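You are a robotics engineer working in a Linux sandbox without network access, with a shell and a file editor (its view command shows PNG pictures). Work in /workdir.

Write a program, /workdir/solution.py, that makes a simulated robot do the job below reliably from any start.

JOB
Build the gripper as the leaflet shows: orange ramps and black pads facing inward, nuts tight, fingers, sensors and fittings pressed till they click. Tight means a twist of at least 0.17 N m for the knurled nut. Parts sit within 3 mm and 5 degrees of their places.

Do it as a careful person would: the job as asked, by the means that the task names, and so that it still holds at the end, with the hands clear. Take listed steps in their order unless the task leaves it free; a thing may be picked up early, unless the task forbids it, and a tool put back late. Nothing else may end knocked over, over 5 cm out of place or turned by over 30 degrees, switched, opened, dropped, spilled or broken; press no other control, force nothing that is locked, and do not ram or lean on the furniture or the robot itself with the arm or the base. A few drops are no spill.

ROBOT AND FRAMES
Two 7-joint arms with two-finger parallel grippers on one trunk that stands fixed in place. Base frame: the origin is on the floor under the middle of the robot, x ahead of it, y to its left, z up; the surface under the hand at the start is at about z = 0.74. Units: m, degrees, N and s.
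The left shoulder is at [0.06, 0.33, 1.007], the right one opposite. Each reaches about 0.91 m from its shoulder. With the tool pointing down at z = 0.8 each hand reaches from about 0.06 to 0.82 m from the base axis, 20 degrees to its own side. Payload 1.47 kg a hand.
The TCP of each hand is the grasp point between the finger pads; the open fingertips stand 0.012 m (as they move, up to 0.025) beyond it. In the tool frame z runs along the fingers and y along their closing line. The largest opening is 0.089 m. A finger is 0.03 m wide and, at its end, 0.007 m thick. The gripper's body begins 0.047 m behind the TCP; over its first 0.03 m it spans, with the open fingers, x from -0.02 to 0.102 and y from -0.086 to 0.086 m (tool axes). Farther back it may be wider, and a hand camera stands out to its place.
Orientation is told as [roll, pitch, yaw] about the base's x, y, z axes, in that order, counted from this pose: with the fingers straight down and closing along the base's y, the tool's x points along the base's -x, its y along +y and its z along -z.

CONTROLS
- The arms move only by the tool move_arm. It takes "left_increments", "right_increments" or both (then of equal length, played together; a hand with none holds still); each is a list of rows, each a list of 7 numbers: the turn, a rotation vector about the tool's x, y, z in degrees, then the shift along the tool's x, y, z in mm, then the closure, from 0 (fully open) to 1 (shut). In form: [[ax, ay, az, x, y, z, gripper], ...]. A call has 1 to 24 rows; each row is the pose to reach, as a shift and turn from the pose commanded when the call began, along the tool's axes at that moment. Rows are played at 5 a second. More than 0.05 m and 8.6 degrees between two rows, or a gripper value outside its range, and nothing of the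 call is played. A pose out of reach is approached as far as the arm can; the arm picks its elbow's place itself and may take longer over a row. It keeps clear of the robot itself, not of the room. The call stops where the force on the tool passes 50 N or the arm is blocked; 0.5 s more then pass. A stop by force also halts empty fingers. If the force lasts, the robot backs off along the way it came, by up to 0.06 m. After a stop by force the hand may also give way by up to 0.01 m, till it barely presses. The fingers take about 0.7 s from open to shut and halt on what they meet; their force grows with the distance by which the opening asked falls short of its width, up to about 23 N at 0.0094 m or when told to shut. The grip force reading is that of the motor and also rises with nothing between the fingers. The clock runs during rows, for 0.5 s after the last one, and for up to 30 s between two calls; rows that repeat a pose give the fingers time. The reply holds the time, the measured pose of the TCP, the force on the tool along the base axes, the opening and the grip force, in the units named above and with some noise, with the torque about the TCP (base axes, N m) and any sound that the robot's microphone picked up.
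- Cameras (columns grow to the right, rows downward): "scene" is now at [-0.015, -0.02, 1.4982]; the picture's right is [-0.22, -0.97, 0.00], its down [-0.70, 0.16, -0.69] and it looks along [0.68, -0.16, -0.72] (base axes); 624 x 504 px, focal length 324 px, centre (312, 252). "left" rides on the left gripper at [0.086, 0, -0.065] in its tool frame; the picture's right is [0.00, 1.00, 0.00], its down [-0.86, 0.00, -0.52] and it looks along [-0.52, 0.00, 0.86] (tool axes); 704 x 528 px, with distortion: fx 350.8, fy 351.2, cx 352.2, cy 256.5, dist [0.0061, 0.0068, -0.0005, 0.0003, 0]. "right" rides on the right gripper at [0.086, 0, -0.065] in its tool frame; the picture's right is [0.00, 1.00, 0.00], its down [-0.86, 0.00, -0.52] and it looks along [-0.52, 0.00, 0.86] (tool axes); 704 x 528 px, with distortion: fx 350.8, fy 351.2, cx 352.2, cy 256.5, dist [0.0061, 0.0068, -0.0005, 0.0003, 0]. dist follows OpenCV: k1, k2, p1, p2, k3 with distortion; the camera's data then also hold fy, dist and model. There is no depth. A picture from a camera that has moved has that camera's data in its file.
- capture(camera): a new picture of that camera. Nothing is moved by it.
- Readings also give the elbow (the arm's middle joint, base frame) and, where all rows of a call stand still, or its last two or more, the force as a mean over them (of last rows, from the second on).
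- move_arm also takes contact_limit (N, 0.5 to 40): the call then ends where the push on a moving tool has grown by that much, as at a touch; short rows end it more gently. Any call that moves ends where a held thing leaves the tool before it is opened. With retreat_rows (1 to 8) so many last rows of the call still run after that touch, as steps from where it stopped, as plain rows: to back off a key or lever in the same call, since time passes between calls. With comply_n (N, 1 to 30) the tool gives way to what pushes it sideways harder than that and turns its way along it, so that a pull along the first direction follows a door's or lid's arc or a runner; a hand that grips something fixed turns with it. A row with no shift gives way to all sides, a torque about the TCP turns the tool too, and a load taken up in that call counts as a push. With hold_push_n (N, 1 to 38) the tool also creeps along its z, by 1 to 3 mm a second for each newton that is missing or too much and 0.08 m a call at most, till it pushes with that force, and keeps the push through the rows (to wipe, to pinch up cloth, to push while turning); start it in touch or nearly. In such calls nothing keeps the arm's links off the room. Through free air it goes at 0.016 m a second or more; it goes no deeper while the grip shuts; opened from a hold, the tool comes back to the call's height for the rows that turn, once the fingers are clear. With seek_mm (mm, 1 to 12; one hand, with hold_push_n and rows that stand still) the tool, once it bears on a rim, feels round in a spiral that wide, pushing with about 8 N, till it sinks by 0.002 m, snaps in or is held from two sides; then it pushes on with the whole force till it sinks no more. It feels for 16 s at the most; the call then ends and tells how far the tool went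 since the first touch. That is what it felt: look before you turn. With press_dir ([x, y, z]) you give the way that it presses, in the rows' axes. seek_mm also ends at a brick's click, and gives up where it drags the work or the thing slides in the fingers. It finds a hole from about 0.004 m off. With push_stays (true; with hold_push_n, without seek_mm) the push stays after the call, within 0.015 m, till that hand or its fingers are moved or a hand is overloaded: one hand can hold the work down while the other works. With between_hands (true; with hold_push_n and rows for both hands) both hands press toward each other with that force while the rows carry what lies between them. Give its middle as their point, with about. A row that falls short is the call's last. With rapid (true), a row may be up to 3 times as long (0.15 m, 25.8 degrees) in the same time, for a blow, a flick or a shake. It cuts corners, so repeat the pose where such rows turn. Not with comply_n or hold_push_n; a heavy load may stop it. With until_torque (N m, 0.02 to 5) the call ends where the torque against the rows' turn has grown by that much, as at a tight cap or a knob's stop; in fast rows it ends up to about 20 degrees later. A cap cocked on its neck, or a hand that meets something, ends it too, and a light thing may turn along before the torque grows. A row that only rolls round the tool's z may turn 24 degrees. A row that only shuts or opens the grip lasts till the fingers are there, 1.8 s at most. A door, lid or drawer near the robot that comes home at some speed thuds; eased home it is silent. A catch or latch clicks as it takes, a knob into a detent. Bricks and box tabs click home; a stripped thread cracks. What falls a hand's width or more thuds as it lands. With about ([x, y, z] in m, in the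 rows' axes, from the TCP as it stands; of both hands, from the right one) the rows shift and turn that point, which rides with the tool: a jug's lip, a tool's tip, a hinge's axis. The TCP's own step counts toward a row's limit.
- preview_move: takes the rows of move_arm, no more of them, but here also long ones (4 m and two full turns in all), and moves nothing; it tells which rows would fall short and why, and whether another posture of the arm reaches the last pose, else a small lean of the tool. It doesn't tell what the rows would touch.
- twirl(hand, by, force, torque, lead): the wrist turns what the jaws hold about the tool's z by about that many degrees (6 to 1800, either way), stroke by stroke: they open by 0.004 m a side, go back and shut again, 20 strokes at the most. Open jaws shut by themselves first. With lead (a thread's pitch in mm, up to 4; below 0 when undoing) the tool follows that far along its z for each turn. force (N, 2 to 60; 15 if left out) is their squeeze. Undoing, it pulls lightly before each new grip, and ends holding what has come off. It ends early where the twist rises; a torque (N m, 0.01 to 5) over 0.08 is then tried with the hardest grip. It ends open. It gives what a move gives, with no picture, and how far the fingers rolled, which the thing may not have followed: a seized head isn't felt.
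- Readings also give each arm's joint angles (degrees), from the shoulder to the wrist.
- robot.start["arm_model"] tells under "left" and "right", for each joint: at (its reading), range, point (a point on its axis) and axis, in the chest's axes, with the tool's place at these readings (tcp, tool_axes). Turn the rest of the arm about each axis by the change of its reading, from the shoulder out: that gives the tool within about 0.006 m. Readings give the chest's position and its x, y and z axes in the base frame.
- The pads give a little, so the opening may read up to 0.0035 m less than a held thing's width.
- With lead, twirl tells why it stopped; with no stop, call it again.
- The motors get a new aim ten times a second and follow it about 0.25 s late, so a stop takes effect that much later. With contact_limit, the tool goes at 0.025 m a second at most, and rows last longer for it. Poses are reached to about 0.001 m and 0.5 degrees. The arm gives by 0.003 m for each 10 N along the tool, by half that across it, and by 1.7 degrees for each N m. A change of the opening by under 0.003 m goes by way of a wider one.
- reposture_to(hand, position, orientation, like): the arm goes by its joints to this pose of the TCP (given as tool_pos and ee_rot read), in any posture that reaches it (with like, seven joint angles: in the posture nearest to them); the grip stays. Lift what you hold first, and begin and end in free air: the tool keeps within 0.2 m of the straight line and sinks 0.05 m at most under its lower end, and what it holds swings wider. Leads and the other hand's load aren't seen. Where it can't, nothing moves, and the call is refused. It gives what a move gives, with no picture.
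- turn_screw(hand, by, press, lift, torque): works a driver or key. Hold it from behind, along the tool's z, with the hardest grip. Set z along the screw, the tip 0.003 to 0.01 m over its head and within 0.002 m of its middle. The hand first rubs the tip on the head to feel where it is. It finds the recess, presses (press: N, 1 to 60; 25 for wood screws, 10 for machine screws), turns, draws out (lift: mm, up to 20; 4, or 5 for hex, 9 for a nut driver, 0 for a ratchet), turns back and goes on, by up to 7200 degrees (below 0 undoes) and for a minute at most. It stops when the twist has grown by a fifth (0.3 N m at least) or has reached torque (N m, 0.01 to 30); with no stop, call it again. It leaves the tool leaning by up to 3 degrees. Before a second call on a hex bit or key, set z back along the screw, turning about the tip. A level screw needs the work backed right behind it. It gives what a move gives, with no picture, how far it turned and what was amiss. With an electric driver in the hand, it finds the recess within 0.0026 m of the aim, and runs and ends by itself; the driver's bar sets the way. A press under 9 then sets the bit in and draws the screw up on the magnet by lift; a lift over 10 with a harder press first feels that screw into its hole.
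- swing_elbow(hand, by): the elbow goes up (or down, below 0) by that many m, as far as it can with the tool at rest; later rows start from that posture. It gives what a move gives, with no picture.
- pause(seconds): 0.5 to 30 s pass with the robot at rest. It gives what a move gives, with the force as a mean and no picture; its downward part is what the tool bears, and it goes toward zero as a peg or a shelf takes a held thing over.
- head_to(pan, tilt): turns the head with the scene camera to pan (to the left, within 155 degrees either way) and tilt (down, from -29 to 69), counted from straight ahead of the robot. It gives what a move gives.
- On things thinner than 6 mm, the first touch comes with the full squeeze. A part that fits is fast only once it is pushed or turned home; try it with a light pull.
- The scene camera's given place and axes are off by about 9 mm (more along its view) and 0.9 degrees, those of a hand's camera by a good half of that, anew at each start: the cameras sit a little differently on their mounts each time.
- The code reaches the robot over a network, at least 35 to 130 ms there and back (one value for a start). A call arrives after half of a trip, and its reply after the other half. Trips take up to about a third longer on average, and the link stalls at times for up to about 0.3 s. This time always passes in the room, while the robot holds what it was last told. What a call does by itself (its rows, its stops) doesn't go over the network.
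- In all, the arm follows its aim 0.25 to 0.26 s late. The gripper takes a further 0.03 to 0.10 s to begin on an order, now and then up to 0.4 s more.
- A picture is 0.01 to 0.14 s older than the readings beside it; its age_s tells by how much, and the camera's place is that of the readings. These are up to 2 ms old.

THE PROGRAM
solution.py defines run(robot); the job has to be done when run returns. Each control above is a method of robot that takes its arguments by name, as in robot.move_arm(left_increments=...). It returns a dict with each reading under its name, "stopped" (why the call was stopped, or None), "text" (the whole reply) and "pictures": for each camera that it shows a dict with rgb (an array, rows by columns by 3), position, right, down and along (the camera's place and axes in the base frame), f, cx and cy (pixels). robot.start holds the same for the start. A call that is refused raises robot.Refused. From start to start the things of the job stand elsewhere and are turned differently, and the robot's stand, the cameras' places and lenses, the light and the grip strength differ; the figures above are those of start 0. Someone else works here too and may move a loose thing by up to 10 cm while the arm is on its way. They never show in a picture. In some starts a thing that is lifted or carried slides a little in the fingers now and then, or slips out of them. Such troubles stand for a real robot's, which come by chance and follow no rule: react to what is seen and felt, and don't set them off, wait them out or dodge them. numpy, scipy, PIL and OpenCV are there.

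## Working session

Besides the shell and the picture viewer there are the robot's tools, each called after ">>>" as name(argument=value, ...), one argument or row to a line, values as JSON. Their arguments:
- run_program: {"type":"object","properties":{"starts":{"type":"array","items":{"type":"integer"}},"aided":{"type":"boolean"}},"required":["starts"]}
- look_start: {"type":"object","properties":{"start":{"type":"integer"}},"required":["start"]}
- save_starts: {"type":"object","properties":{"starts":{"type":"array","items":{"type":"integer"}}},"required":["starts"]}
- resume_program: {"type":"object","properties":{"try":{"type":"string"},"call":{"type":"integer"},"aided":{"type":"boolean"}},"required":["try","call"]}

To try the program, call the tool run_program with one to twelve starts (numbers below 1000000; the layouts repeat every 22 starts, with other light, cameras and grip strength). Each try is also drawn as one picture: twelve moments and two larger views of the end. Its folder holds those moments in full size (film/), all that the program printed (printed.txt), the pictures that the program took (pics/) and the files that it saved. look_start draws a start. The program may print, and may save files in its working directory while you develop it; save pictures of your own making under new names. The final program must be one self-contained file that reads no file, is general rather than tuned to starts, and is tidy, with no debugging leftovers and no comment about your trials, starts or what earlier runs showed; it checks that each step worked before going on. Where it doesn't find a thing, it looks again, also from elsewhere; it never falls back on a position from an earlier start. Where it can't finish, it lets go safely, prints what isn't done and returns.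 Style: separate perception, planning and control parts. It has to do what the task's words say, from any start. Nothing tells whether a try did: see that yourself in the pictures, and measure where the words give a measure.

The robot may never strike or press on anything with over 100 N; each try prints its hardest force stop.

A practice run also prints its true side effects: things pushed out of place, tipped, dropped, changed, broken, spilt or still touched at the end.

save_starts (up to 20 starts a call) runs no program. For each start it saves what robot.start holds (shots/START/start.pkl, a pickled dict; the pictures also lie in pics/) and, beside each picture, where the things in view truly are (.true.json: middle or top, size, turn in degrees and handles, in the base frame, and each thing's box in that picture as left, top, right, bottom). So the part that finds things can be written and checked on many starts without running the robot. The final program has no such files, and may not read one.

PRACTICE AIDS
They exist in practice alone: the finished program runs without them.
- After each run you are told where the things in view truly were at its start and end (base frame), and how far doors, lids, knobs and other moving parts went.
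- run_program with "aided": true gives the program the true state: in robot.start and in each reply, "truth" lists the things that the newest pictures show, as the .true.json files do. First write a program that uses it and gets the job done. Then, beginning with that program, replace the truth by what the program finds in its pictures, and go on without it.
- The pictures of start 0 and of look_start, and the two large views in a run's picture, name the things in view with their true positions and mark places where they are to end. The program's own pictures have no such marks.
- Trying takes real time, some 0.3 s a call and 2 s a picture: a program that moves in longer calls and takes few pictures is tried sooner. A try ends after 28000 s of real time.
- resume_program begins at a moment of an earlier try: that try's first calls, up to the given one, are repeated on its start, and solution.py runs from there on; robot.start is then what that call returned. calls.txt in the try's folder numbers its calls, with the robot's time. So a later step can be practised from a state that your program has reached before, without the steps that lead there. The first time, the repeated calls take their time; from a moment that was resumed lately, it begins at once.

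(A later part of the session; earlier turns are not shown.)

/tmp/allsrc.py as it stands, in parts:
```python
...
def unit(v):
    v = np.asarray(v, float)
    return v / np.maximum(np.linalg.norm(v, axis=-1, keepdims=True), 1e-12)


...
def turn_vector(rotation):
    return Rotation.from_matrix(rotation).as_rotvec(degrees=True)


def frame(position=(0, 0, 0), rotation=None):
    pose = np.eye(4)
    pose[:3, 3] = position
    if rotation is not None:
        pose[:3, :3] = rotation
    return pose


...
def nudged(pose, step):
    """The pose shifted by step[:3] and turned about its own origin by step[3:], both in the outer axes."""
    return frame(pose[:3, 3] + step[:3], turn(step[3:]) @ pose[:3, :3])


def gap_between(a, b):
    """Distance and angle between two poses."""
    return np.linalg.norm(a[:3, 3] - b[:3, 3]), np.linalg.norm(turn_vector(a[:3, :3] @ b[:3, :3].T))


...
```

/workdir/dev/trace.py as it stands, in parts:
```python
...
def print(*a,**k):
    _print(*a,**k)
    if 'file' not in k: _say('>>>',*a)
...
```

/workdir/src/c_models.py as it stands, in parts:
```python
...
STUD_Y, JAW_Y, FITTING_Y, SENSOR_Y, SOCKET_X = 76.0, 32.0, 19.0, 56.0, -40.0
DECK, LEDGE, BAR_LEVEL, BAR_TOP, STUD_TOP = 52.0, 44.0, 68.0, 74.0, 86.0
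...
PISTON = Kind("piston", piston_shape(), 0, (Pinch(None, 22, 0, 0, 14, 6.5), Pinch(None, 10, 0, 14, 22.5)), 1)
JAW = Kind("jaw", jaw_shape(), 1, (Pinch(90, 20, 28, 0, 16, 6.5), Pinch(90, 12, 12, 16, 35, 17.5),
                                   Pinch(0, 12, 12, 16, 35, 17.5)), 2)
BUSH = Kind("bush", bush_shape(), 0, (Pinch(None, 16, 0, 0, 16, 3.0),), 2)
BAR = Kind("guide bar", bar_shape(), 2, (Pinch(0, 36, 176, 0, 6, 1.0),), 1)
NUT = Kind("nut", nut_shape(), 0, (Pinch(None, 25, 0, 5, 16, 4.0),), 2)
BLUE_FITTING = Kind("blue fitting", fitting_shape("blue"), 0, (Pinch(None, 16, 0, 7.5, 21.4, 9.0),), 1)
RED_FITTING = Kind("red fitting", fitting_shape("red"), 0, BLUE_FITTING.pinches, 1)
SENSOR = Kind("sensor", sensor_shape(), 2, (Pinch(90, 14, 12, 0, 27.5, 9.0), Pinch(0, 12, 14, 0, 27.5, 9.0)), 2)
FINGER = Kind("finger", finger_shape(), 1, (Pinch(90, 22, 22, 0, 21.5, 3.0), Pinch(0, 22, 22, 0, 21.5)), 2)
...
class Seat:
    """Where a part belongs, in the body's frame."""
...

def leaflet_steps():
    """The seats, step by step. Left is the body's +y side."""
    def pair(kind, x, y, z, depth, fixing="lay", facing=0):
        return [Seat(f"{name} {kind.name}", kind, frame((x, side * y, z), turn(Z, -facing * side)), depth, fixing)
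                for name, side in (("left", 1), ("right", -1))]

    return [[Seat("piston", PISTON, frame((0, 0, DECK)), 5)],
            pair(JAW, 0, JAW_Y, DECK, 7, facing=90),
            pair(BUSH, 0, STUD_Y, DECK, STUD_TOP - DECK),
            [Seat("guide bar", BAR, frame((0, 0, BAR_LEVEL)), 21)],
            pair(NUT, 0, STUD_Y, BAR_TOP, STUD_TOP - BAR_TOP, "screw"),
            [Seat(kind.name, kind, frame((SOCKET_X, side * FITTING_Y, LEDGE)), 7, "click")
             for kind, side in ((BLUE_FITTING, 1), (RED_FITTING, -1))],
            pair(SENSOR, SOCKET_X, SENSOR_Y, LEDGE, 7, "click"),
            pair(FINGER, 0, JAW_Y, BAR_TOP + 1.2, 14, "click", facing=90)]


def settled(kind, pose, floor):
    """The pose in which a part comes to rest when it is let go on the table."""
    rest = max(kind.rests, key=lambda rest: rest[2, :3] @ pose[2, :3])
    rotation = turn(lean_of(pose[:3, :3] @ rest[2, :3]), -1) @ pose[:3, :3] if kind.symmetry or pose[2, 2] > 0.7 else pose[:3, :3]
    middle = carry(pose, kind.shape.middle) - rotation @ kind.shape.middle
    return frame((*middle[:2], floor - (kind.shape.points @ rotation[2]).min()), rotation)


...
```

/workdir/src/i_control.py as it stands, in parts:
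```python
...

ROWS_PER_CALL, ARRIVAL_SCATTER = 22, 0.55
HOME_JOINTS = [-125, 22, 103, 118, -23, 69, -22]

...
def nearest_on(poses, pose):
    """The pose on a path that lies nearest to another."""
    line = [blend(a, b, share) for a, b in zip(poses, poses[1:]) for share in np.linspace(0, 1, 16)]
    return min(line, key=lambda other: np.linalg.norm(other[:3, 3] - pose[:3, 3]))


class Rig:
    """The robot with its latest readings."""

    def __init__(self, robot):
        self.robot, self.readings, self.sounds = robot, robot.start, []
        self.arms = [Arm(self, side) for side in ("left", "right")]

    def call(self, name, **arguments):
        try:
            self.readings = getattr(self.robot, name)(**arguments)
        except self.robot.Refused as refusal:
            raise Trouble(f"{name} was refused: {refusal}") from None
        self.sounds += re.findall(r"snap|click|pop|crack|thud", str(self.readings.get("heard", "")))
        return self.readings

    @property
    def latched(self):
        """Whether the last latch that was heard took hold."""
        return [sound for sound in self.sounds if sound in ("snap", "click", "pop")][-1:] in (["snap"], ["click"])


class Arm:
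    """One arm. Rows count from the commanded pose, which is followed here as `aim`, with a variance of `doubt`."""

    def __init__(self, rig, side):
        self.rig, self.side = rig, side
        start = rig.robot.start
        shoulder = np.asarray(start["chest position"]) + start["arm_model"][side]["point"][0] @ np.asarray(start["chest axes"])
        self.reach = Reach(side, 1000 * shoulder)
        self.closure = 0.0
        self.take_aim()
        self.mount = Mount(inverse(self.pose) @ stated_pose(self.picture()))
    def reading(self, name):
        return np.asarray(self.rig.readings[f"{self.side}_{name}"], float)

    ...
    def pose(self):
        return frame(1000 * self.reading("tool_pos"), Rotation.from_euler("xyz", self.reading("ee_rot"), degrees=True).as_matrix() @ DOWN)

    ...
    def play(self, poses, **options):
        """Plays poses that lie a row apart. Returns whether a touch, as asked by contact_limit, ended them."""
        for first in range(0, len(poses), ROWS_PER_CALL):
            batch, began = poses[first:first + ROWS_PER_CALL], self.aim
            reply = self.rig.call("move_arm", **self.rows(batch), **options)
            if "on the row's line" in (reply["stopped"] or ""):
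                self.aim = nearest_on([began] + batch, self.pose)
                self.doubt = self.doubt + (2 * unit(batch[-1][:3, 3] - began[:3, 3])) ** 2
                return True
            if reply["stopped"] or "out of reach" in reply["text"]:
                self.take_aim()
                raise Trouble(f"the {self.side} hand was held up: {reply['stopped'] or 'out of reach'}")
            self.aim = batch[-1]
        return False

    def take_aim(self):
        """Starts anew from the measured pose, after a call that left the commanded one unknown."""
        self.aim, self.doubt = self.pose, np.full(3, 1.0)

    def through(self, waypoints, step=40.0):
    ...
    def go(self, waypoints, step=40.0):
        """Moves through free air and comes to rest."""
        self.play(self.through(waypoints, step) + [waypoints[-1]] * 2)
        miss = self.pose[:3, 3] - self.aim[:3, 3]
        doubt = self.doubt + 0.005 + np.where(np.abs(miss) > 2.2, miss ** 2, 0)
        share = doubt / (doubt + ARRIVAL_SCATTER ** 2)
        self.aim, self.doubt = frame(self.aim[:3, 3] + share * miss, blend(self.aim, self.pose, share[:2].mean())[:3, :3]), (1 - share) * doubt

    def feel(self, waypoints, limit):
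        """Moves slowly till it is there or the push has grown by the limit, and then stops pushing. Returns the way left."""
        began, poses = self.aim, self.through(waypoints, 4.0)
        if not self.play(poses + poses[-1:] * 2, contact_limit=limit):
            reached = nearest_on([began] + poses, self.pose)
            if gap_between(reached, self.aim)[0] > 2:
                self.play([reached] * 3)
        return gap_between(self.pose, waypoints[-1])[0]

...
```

```bash
cd /workdir && python - <<'EOF'
import re
p='src/i_control.py';s=open(p).read()
s=s.replace('''ROWS_PER_CALL, ARRIVAL_SCATTER = 22, 0.55
''','''ROWS_PER_CALL = 22
''')
s=s.replace('''class Rig:
''','''class Aim:
    """A Kalman filter for an arm's commanded pose, from which rows count but which no reading tells."""
    FRESH, ARRIVAL, DRIFT = (np.diag(np.repeat(spread, 3) ** 2) for spread in ((1.0, 0.3), (0.55, 0.15), (0.07, 0.02)))

    def __init__(self, pose):
        self.pose, self.doubt = pose, self.FRESH.copy()

    def follow(self, pose):
        """Over a step, an error in the turn grows into one in the place."""
        growth = np.eye(6)
        growth[:3, 3:] = np.cross(np.eye(3), np.radians(pose[:3, 3] - self.pose[:3, 3])).T
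        self.pose, self.doubt = pose, growth @ self.doubt @ growth.T + self.DRIFT

    def blur(self, way):
        self.doubt[:3, :3] += np.outer(way, way)

    def correct(self, measured):
        """Takes in the pose at which the arm has come to rest in free air."""
        miss = np.r_[measured[:3, 3] - self.pose[:3, 3], turn_vector(measured[:3, :3] @ self.pose[:3, :3].T)]
        surprising = miss ** 2 > 12 * np.diag(self.doubt + self.ARRIVAL)
        doubt = self.doubt + np.diag(surprising * miss ** 2)
        gain = doubt @ np.linalg.inv(doubt + self.ARRIVAL)
        self.pose, self.doubt = nudged(self.pose, gain @ miss), doubt - gain @ doubt


class Rig:
''')
s=s.replace('''    """One arm. Rows count from the commanded pose, which is followed here as `aim`, with a variance of `doubt`."""
''','''    """One arm with its gripper and camera."""
''')
s=s.replace('''    @property
    def opening(self):
''','''    @property
    def aim(self):
        return self.commanded.pose

    @property
    def opening(self):
''')
s=s.replace('''                self.aim = nearest_on([began] + batch, self.pose)
                self.doubt = self.doubt + (2 * unit(batch[-1][:3, 3] - began[:3, 3])) ** 2
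''','''                self.commanded.follow(nearest_on([began] + batch, self.pose))
                self.commanded.blur(2 * unit(batch[-1][:3, 3] - began[:3, 3]))
''')
s=s.replace('''            self.aim = batch[-1]
''','''            self.commanded.follow(batch[-1])
''')
s=s.replace('''        self.aim, self.doubt = self.pose, np.full(3, 1.0)
''','''        self.commanded = Aim(self.pose)
''')
a=s.index("        miss = self.pose[:3, 3] - self.aim[:3, 3]");b=s.index("    def feel(")
s=s[:a]+"        self.commanded.correct(self.pose)\n\n"+s[b:]
s=s.replace('''            if gap_between(reached, self.aim)[0] > 2:
                self.play([reached] * 3)
''','''            if np.linalg.norm(self.reading("ft_force")) < 1.8:
                self.commanded.correct(self.pose)
            elif gap_between(reached, self.aim)[0] > 2:
                self.play([reached] * 3)
''')
open(p,'w').write(s)

p='src/c_models.py';s=open(p).read()
s=s.replace('''def leaflet_steps():
    """The seats, step by step. Left is the body's +y side."""
''','''def leaflet_steps():
    """The seats in the leaflet's order. Left is the body's +y side."""
''')
a=s.index('    return [[Seat("piston"');b=s.index("def settled(")
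s=s[:a]+'''    return (Seat("piston", PISTON, frame((0, 0, DECK)), 5),
            *pair(JAW, 0, JAW_Y, DECK, 7, facing=90),
            *pair(BUSH, 0, STUD_Y, DECK, STUD_TOP - DECK),
            Seat("guide bar", BAR, frame((0, 0, BAR_LEVEL)), 21),
            *pair(NUT, 0, STUD_Y, BAR_TOP, STUD_TOP - BAR_TOP, "screw"),
            Seat("blue fitting", BLUE_FITTING, frame((SOCKET_X, FITTING_Y, LEDGE)), 7, "click"),
            Seat("red fitting", RED_FITTING, frame((SOCKET_X, -FITTING_Y, LEDGE)), 7, "click"),
            *pair(SENSOR, SOCKET_X, SENSOR_Y, LEDGE, 7, "click"),
            *pair(FINGER, 0, JAW_Y, BAR_TOP + 1.2, 14, "click", facing=90))


SEATS = leaflet_steps()


'''+s[b:]
open(p,'w').write(s)
EOF
grep -n "leaflet_steps\|\.way\b" src/*.py dev/{trace,plan,det}.py; cat dev/plan.py; sed -n 1,60p runs/027_start8/trace.txt | cut -c1-230
```

```text
src/c_models.py:135:def leaflet_steps():
src/c_models.py:152:SEATS = leaflet_steps()
src/j_job.py:32:        for seat in itertools.chain(*leaflet_steps()):
src/j_job.py:54:            stations = [shifted(move.grasp, HOVER * move.way), move.grasp, shifted(move.release, move.rise * Z), move.release]
src/j_job.py:171:        self.travel(arm, shifted(move.grasp, HOVER * move.way))
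src/j_job.py:173:        if arm.feel([shifted(move.grasp, (HOVER - 12) * move.way), move.grasp], 4) > 2.5:
src/j_job.py:175:            arm.feel([shifted(move.grasp, HOVER * move.way)], 10)
src/j_job.py:184:            arm.feel([shifted(move.grasp, HOVER * move.way)], 10)
src/j_job.py:190:        if arm.feel([shifted(arm.aim, 3 * Z + 15 * move.way), shifted(arm.aim, HOVER * move.way)], 10) > 5:
src/j_job.py:305:        undone = [seat.name for seat in itertools.chain(*leaflet_steps()) if seat.name not in [done.name for done in self.done]]
dev/trace.py:39:    _say(f"MOVE {seat.name}: {m.reach.side} {m.part.kind.name} at {_rel(m.part.middle)} up{m.part.pose[2,2]:.2f} w{m.grip.width:.0f}/{m.opening:.0f} lean{angle_between(m.grasp[:3,2],-Z):.0f} u{inverse(m.grip.tool)[0,3]:.0f} way{m.way} st{m.reach.stretch(m.grasp):.0f}/{m.reach.stretch(m.release):.0f} roll{m.reach.roll(m.grasp):.0f}/{m.reach.roll(m.release):.0f} -> {'seat' if m.seat else _rel(m.goal[:3,3])}")
dev/plan.py:5:    return f"u{inverse(m.grip.tool)[0,3]:.0f} gap{Space.on(b,m.part).gap(hand_shape(round(m.opening)),m.grasp):.1f} {'LR'[m.reach.sign>0]} {m.part.kind.name[:6]}{(m.part.middle-b.body[:3,3])[:2].round().astype(int).tolist()} w{m.grip.width:.0f}+{m.opening-m.grip.width:.0f} lean{np.linalg.norm(l):.0f} st{m.reach.stretch(m.grasp):.0f}/{m.reach.stretch(shifted(g,m.rise*Z)):.0f} roll{m.reach.roll(m.grasp):.0f}/{m.reach.roll(g):.0f} c{m.cost:.1f}"+('' if m.way[2]>.999 else f' way{m.way}')+('' if m.seat else f' ->{(m.goal[:2,3]-b.body[:2,3]).round()} lean{angle_between(g[:3,2],-Z):.0f}')
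dev/plan.py:8:    for seat in sum(leaflet_steps(),[]):
dev/plan.py:13:            r=route(m.reach,sp,h,shifted(m.grasp,HOVER*m.way),shifted(m.goal@m.grip.tool,m.rise*Z))
dev/plan.py:14:            if verbose or time.time()-t>4 or m.opening-m.grip.width<9 or r is None or m.way[2]<.999 or m.cost>11: print('  ',seat.name,':',tell(m,b),f'{time.time()-t:.0f}s','NO ROUTE' if r is None else '')
import time
exec(open('/workdir/dev/lib.py').read())
def tell(m,b):
    y,l=yaw_and_lean(m.grasp[:3,:3]);g=m.goal@m.grip.tool
    return f"u{inverse(m.grip.tool)[0,3]:.0f} gap{Space.on(b,m.part).gap(hand_shape(round(m.opening)),m.grasp):.1f} {'LR'[m.reach.sign>0]} {m.part.kind.name[:6]}{(m.part.middle-b.body[:3,3])[:2].round().astype(int).tolist()} w{m.grip.width:.0f}+{m.opening-m.grip.width:.0f} lean{np.linalg.norm(l):.0f} st{m.reach.stretch(m.grasp):.0f}/{m.reach.stretch(shifted(g,m.rise*Z)):.0f} roll{m.reach.roll(m.grasp):.0f}/{m.reach.roll(g):.0f} c{m.cost:.1f}"+('' if m.way[2]>.999 else f' way{m.way}')+('' if m.seat else f' ->{(m.goal[:2,3]-b.body[:2,3]).round()} lean{angle_between(g[:3,2],-Z):.0f}')
def simulate(b,verbose=False):
    P=Planner(b,REACHES);n=0
    for seat in sum(leaflet_steps(),[]):
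        for i in range(4):
            t=time.time();m=P.next_move(seat)
            if m is None: print('  NO MOVE',seat.name,[(p.middle-b.body[:3,3]).round() for p in b.loose if p.kind is seat.kind],f'{time.time()-t:.0f}s');b.filled.append(seat);break
            sp=Space.on(b,m.part);h=[(hand_shape(round(m.grip.width)),np.eye(4)),(m.part.kind.shape,inverse(m.grip.tool))]
            r=route(m.reach,sp,h,shifted(m.grasp,HOVER*m.way),shifted(m.goal@m.grip.tool,m.rise*Z))
            if verbose or time.time()-t>4 or m.opening-m.grip.width<9 or r is None or m.way[2]<.999 or m.cost>11: print('  ',seat.name,':',tell(m,b),f'{time.time()-t:.0f}s','NO ROUTE' if r is None else '')
            n+=1
            if m.seat: b.loose.remove(m.part);b.filled.append(seat);break
            m.part.pose=settled(m.part.kind,m.goal,b.ground.z)
    return n
if __name__=='__main__':
  for n in sys.argv[1:]:
    b=load_bench(n);print(n,b.body[:2,3].round());t=time.time();print(' moves',simulate(b,os.environ.get('V')),f'{time.time()-t:.0f}s')
   4.8      l reposture_to {} F[-0.2 -0.3 -0.6] w89.0 g0.0  
   9.9      r reposture_to {} F[0.3 0.1 0.7] w88.6 g0.0  
  46.4      r reposture_to {} F[ 0.3 -0.2  0.3] w88.6 g0.2  
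  72.1 MAP 16 views (to #18) body [629.9  -90.21 740.08] -0.04: 14/14 []
  72.1 MOVE piston: right piston at [-159.11  122.04   11.4 ] up1.00 w22/32 lean0 u0 way[0. 0. 1.] st472/546 roll4/1 -> seat
  90.4      l reposture_to {} F[ 0.4  0.3 -0.3] w89.0 g0.0  
  94.8    locate #19  d[ 0.5  -0.64] a0.0 like 0.81 edge 0.71 j[-103  -29  140  108   24   51  -35]
  99.6    locate #20  d[0.11 0.27] a0.0 like 0.78 edge 0.63 j[-106  -37  144  109   31   44  -39]
 101.4    grip 21.8 g27.5 F[-0.4 -0.3 -0.1]
 108.7    held #21 piston shift[-2.11  0.24  1.79] across 0.32 along 2.76 pitch 0.3 support 0.79 j[-126  -44  139   86   31   62  -40]
 111.9      r move_arm {'contact_limit': 6} rel.goal [0.3  0.21 2.7 ] F[-0.1 -1.4 -0.2] w21.8 g28.0 stopped in row 5 (right hand): TOUCH 
 113.3      r move_arm {'contact_limit': 12} rel.goal [0.5  0.01 0.1 ] F[-4.6 -1.9  6.1] w21.8 g27.7  
 117.8    seated #22 piston True edge [0.48, 0.52, 0.35, 0.34] colour 0.87
 117.8 MOVE left jaw: right jaw at [-58.62 125.64  18.5 ] up1.00 w12/22 lean0 u0 way[0. 0. 1.] st555/560 roll63/-41 -> seat
 124.6      r reposture_to {} F[ 0.5 -0.2 -0.5] w31.5 g0.0  
 128.9    locate #23  d[-0.21 -0.61] a0.3 like 0.73 edge 0.78 j[-116  -46  139   82   32   64   23]
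 133.6    locate #24  d[0.14 0.34] a0.3 like 0.60 edge 0.80 j[-117  -51  142   84   34   57   21]
 135.4    grip 11.9 g27.5 F[0.1 0.3 0.4]
 144.1    held #25 jaw shift[ 0.28  0.19 -0.87] across 0.46 along -0.81 pitch 2.0 support 0.81 j[-133  -41  151   82   21   62  -76]
 147.6      r move_arm {'contact_limit': 6} rel.goal [0.38 0.13 0.31] F[-1.1 -0.9  3.3] w11.9 g27.8  
 152.4    seated #26 left jaw True edge [0.52, 0.27, 0.41, 0.34] colour 0.61
 152.4 MOVE right jaw: right jaw at [-147.51 -156.2    18.5 ] up1.00 w12/22 lean0 u0 way[0. 0. 1.] st358/536 roll-133/-47 -> seat
 159.2      r reposture_to {} F[ 1.   0.1 -0.1] w22.4 g0.1  
 164.3    locate #27  d[0.49 0.13] a0.0 like 0.92 edge 0.75 j[ -71   45   89  131  -53   62 -118]
 168.9    locate #28  d[-0.27 -0.  ] a0.0 like 0.92 edge 0.76 j[ -64   47   76  131  -61   55 -114]
 170.8    grip 11.9 g28.0 F[0.9 0.1 0.3]
 178.9    held #29 jaw shift[-0.1   0.17 -0.26] across 0.30 along -0.12 pitch 1.2 support 0.79 j[-20  47  56  88 -41  67 -46]
 182.2      r move_arm {'contact_limit': 6} rel.goal [-0.07 -0.16 -0.2 ] F[-0.8 -1.1  3.5] w11.9 g27.9  
 186.6    seated #30 right jaw True edge [0.55, 0.88, 0.66, 0.45] colour 0.23
 186.6 MOVE left bush: right bush at [ -34.37 -189.16    8.  ] up1.00 w16/26 lean0 u0 way[0. 0. 1.] st462/579 roll-2/-23 -> seat
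 190.1    locate #31  d[ 0.16 -0.1 ] a0.0 like 0.97 edge 0.97 j[-38  32  49 110 -30  52  -4]
 195.0    locate #32  d[ 0.09 -0.04] a0.0 like 0.94 edge 0.94 j[-34  39  42 110 -36  45   0]
 196.8    grip 15.7 g28.2 F[0.4 0.5 0.3]
 204.5    held #33 bush shift[ 0.28  0.21 -0.37] across 0.22 along -0.45 pitch 0.7 support 0.96 j[ -2  53  51  72 -40  73 -26]
 209.3      r move_arm {'contact_limit': 6} rel.goal [-0.03 -0.1  -0.1 ] F[-1.1 -1.6  3.5] w15.7 g27.5  
 213.7    seated #34 left bush True edge [0.77, 0.55, 0.53, 0.49] colour 0.83
 213.7 MOVE right bush: right bush at [90.69 58.27  8.  ] up1.00 w16/26 lean10 u-1 way[0. 0. 1.] st604/484 roll17/-2 -> [-160.  200.    0.]
 218.7    locate #35  d[-0.08 -0.1 ] a0.0 like 0.97 edge 0.97 j[  1  60  42  63 -40  60  12]
 223.4    locate #36  d[-0.02 -0.15] a0.0 like 0.96 edge 0.95 j[  2  64  39  64 -42  54  12]
 225.4    grip 15.8 g27.7 F[-0.3  0.3  0.2]
 233.5    held #37 bush shift[-0.41  0.18  0.4 ] across 0.18 along 0.57 pitch 0.4 support 0.89 j[  0  46  53 104 -46  44   4]
 236.5      r move_arm {'contact_limit': 3} rel.goal [ 0.07 -0.01  0.  ] F[-0.8 -0.7  0.7] w15.8 g27.9 stopped in row 11 (right hand): TOUCH 
 240.1 MOVE right bush: right bush at [-160.  200.    8.] up1.00 w16/26 lean0 u0 way[0. 0. 1.] st525/520 roll-0/-36 -> seat
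 241.9    locate #38  d[ 0.17 -0.43] a0.0 like 0.99 edge 1.00 j[  8  46  52  92 -40  62   0]
 246.7    locate #39  d[0.26 0.46] a0.0 like 0.94 edge 0.95 j[ 10  52  48  93 -45  56   3]
 248.8    grip 16.0 g27.6 F[-0.1 -0.8  0.2]
 256.6    held #40 bush shift[-0.11  0.2   0.02] across 0.21 along 0.09 pitch 0.2 support 0.98 j[-26  42  55  92 -38  65 -37]
 261.2      r move_arm {'contact_limit': 6} rel.goal [ 0.01 -0.33 -0.  ] F[-0.3 -0.2  1.1] w16.0 g27.6 stopped in row 13 (right hand): TOUCH 
 264.4    seated #41 right bush True edge [0.87, 0.6, 0.5, 0.44] colour 0.81
 264.4 MOVE guide bar: right guide bar at [-141.26   -8.76   16.82] up1.00 w36/46 lean1 u0 way[0. 0. 1.] st407/547 roll-38/-44 -> seat
 267.0    locate #42  d[ 0.16 -0.09] a0.0 like 0.97 edge 0.99 j[-34  28  66 122 -34  50 -37]
 271.9    locate #43  d[-0.09  0.24] a0.0 like 0.94 edge 0.92 j[-26  35  56 123 -44  44 -30]
 273.8    grip 36.1 g27.3 F[ 0.9 -0.8 -0.2]
 280.4    held #44 guide bar shift[-0.21  0.27  0.3 ] across 0.28 along 0.36 pitch 0.3 support 0.82 j[-14  46  53  84 -39  68 -45]
 284.3      r move_arm {'contact_limit': 6} rel.goal [ 0.5  -0.35  3.42] F[-0.8  0.4  0.7] w36.1 g28.5 stopped in row 9 (right hand): TOUCH 
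 285.7      r move_arm {'contact_limit': 12} rel.goal [ 0.4  -0.25  3.32] F[-0.1  0.1  0.6] w36.1 g28.1 stopped in row 4 (right hand): TOUCH 
 303.1      r move_arm {'seek_mm': 3} rel.goal [-0.7   0.15 -1.08] F[ 3.3 -6.5  6.6] w36.1 g28.3  {'the right tool went since the first touch': [-0.0011, 0.0002, -0.0008]}
 304.3      r move_arm {'contact_limit': 8} rel.goal [-0.7   0.15 -1.08] F[ 0.7 -7.9 10. ] w36.1 g27.9  
 308.4    seated #45 guide bar True edge [0.74, 0.44, 0.37, 0.33] colour 0.82
 308.4 MOVE left nut: right nut at [  52.73 -119.39    8.  ] up1.00 w25/35 lean0 u0 way[0. 0. 1.] st558/582 roll34/7 -> seat
```

```bash
cd /workdir && python - <<'EOF'
import json,glob
f=sorted(glob.glob('shots/*/pics/*scene*.true.json'))[0]
for t in json.load(open(f)) if isinstance(json.load(open(f)),list) else json.load(open(f)).get('things'): print({k:v for k,v in t.items() if k not in('box',)})
EOF
grep -h ">>>" runs/027_*/trace.txt | cut -c1-140 | head -70; ls runs/027_start4; cat runs/027_start4/printed.txt | tail -20 | cut -c1-300
```

```text
{'name': 'brass piston', 'centre': [0.548, 0.049, 0.752], 'size': [0.022, 0.022, 0.024], 'yaw': -148.0, 'tilt': 0, 'foot_top_z': [0.74, 0.763]}
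{'name': 'guide bar', 'centre': [0.453, -0.074, 0.751], 'size': [0.176, 0.036, 0.006], 'yaw': -90.0, 'tilt': 28, 'foot_top_z': [0.74, 0.762]}
{'name': 'sliding jaw', 'centre': [0.486, 0.115, 0.758], 'size': [0.034, 0.02, 0.037], 'yaw': -133.0, 'tilt': 0, 'foot_top_z': [0.74, 0.777]}
{'name': 'spacer bush', 'centre': [0.603, 0.025, 0.748], 'size': [0.016, 0.016, 0.016], 'yaw': 13.0, 'tilt': 0, 'foot_top_z': [0.74, 0.756]}
{'name': 'sliding jaw', 'centre': [0.601, -0.232, 0.758], 'size': [0.034, 0.02, 0.037], 'yaw': 130.0, 'tilt': 0, 'foot_top_z': [0.74, 0.777]}
{'name': 'spacer bush', 'centre': [0.704, -0.382, 0.748], 'size': [0.016, 0.016, 0.016], 'yaw': -87.0, 'tilt': 0, 'foot_top_z': [0.74, 0.756]}
{'name': 'gripper finger', 'centre': [0.775, 0.018, 0.766], 'size': [0.024, 0.022, 0.052], 'yaw': 63.0, 'tilt': 0, 'foot_top_z': [0.74, 0.792]}
{'name': 'knurled nut', 'centre': [0.552, -0.084, 0.748], 'size': [0.025, 0.025, 0.016], 'yaw': 143.0, 'tilt': 0, 'foot_top_z': [0.74, 0.756]}
{'name': 'jaw sensor', 'centre': [0.593, -0.17, 0.754], 'size': [0.014, 0.012, 0.028], 'yaw': -107.0, 'tilt': 4, 'foot_top_z': [0.74, 0.769]}
{'name': 'blue air fitting', 'centre': [0.625, 0.137, 0.753], 'size': [0.016, 0.016, 0.026], 'yaw': -151.0, 'tilt': 0, 'foot_top_z': [0.74, 0.766]}
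{'name': 'gripper finger', 'centre': [0.523, -0.166, 0.766], 'size': [0.024, 0.022, 0.052], 'yaw': 53.0, 'tilt': 0, 'foot_top_z': [0.74, 0.792]}
{'name': 'knurled nut', 'centre': [0.741, -0.23, 0.748], 'size': [0.025, 0.025, 0.016], 'yaw': -28.0, 'tilt': 0, 'foot_top_z': [0.74, 0.756]}
{'name': 'jaw sensor', 'centre': [0.782, -0.08, 0.754], 'size': [0.014, 0.012, 0.028], 'yaw': -82.0, 'tilt': 0, 'foot_top_z': [0.74, 0.768]}
{'name': 'red air fitting', 'centre': [0.752, -0.156, 0.753], 'size': [0.016, 0.016, 0.026], 'yaw': -125.0, 'tilt': 0, 'foot_top_z': [0.74, 0.766]}
{'name': 'yellow fuse plug', 'centre': [0.55, -0.46, 0.753], 'size': [0.025, 0.013, 0.027], 'yaw': -90.0, 'tilt': 0, 'foot_top_z': [0.74, 0.767]}
{'name': 'blue relay', 'centre': [0.62, -0.46, 0.76], 'size': [0.021, 0.028, 0.041], 'yaw': -90.0, 'tilt': 0, 'foot_top_z': [0.74, 0.781]}
 162.3 >>> left jaw: the part isn't where it was
 251.5 >>> left jaw: the part isn't where it was
 394.6 >>> left bush: the fingers met something on their way to the part
1140.2 >>> left sensor: the fingers met something on their way to the part
1375.4 >>> right finger: the place on the table isn't free
1506.3 >>> The gripper is built.
 105.7 >>> piston: the part isn't where it was
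 208.4 >>> piston: the part isn't where it was
 314.2 >>> piston: the part isn't where it was
 413.2 >>> piston: the part isn't where it was
 511.3 >>> piston: the part isn't where it was
 611.5 >>> piston: the part isn't where it was
 710.7 >>> piston: the part isn't where it was
 811.1 >>> piston: the part isn't where it was
 909.6 >>> piston: the part isn't where it was
1010.1 >>> piston: the part isn't where it was
1016.4 >>> Not done: piston, left jaw, right jaw, left bush, right bush, guide bar, left nut, right nut, blue fitting, red fitting, left sen
 128.3 >>> left jaw: the part isn't where it was
 214.5 >>> left jaw: the part isn't where it was
 303.9 >>> left jaw: the part isn't where it was
 392.6 >>> left jaw: the part isn't where it was
 481.4 >>> left jaw: the part isn't where it was
 569.1 >>> left jaw: the part isn't where it was
 657.9 >>> left jaw: the part isn't where it was
 745.8 >>> left jaw: the part isn't where it was
 834.4 >>> left jaw: the part isn't where it was
 922.5 >>> left jaw: the part isn't where it was
 929.0 >>> Not done: left jaw, right jaw, left bush, right bush, guide bar, left nut, right nut, blue fitting, red fitting, left sensor, rig
 184.3 >>> right jaw: the fingers met something on their way to the part
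 278.0 >>> right jaw: the part isn't where it was
 374.4 >>> right jaw: the part isn't where it was
 531.1 >>> left bush: the fingers met something on their way to the part
 788.3 >>> left nut: the fingers met something on their way to the part
1122.6 >>> right nut: the part isn't where it was
1217.3 >>> right nut: the part isn't where it was
1311.6 >>> right nut: the fingers met something on their way to the part
1405.8 >>> right nut: the part isn't where it was
1501.1 >>> right nut: the part isn't where it was
1597.9 >>> right nut: the part isn't where it was
1693.5 >>> right nut: the fingers met something on their way to the part
1787.0 >>> right nut: the part isn't where it was
1887.3 >>> right nut: the fingers met something on their way to the part
1978.7 >>> right nut: the part isn't where it was
1985.4 >>> Not done: right nut, blue fitting, red fitting, left sensor, right sensor, left finger, right finger
 105.3 >>> piston: the fingers met something on their way to the part
 268.1 >>> right jaw: the part isn't where it was
1091.8 >>> right sensor: the fingers met something on their way to the part
1283.2 >>> right finger: the part isn't where it was
1370.2 >>> right finger: the part isn't where it was
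1509.0 >>> The gripper is built.
 220.5 >>> left bush: the part isn't where it was
 934.5 >>> left finger: the fingers met something on their way to the part
1096.2 >>> right finger: the fingers met something on their way to the part
1209.9 >>> The gripper is built.
 171.0 >>> right jaw: the part isn't where it was
 937.6 >>> blue fitting: the part isn't where it was
1024.4 >>> blue fitting: the part isn't where it was
1110.2 >>> blue fitting: the part isn't where it was
1195.9 >>> blue fitting: the part isn't where it was
1281.3 >>> blue fitting: the part isn't where it was
1366.7 >>> blue fitting: the part isn't where it was
1451.8 >>> blue fitting: the part isn't where it was
1537.6 >>> blue fitting: the part isn't where it was
1624.0 >>> blue fitting: the part isn't where it was
1710.3 >>> blue fitting: the part isn't where it was
1718.3 >>> Not done: blue fitting, red fitting, left sensor, right sensor, left finger, right finger
 953.5 >>> right finger: there is no way to take such a part
1026.0 >>> right finger: there is no way to take such a part
1100.6 >>> right finger: there is no way to take such a part
1176.8 >>> right finger: there is no way to take such a part
calls.txt
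film
film.png
log.pkl
pics
printed.txt
solution.py
trace.txt
piston: the fingers met something on their way to the part
right jaw: the part isn't where it was
right sensor: the fingers met something on their way to the part
right finger: the part isn't where it was
right finger: the part isn't where it was
The gripper is built.
real 1328 cpu 76
```

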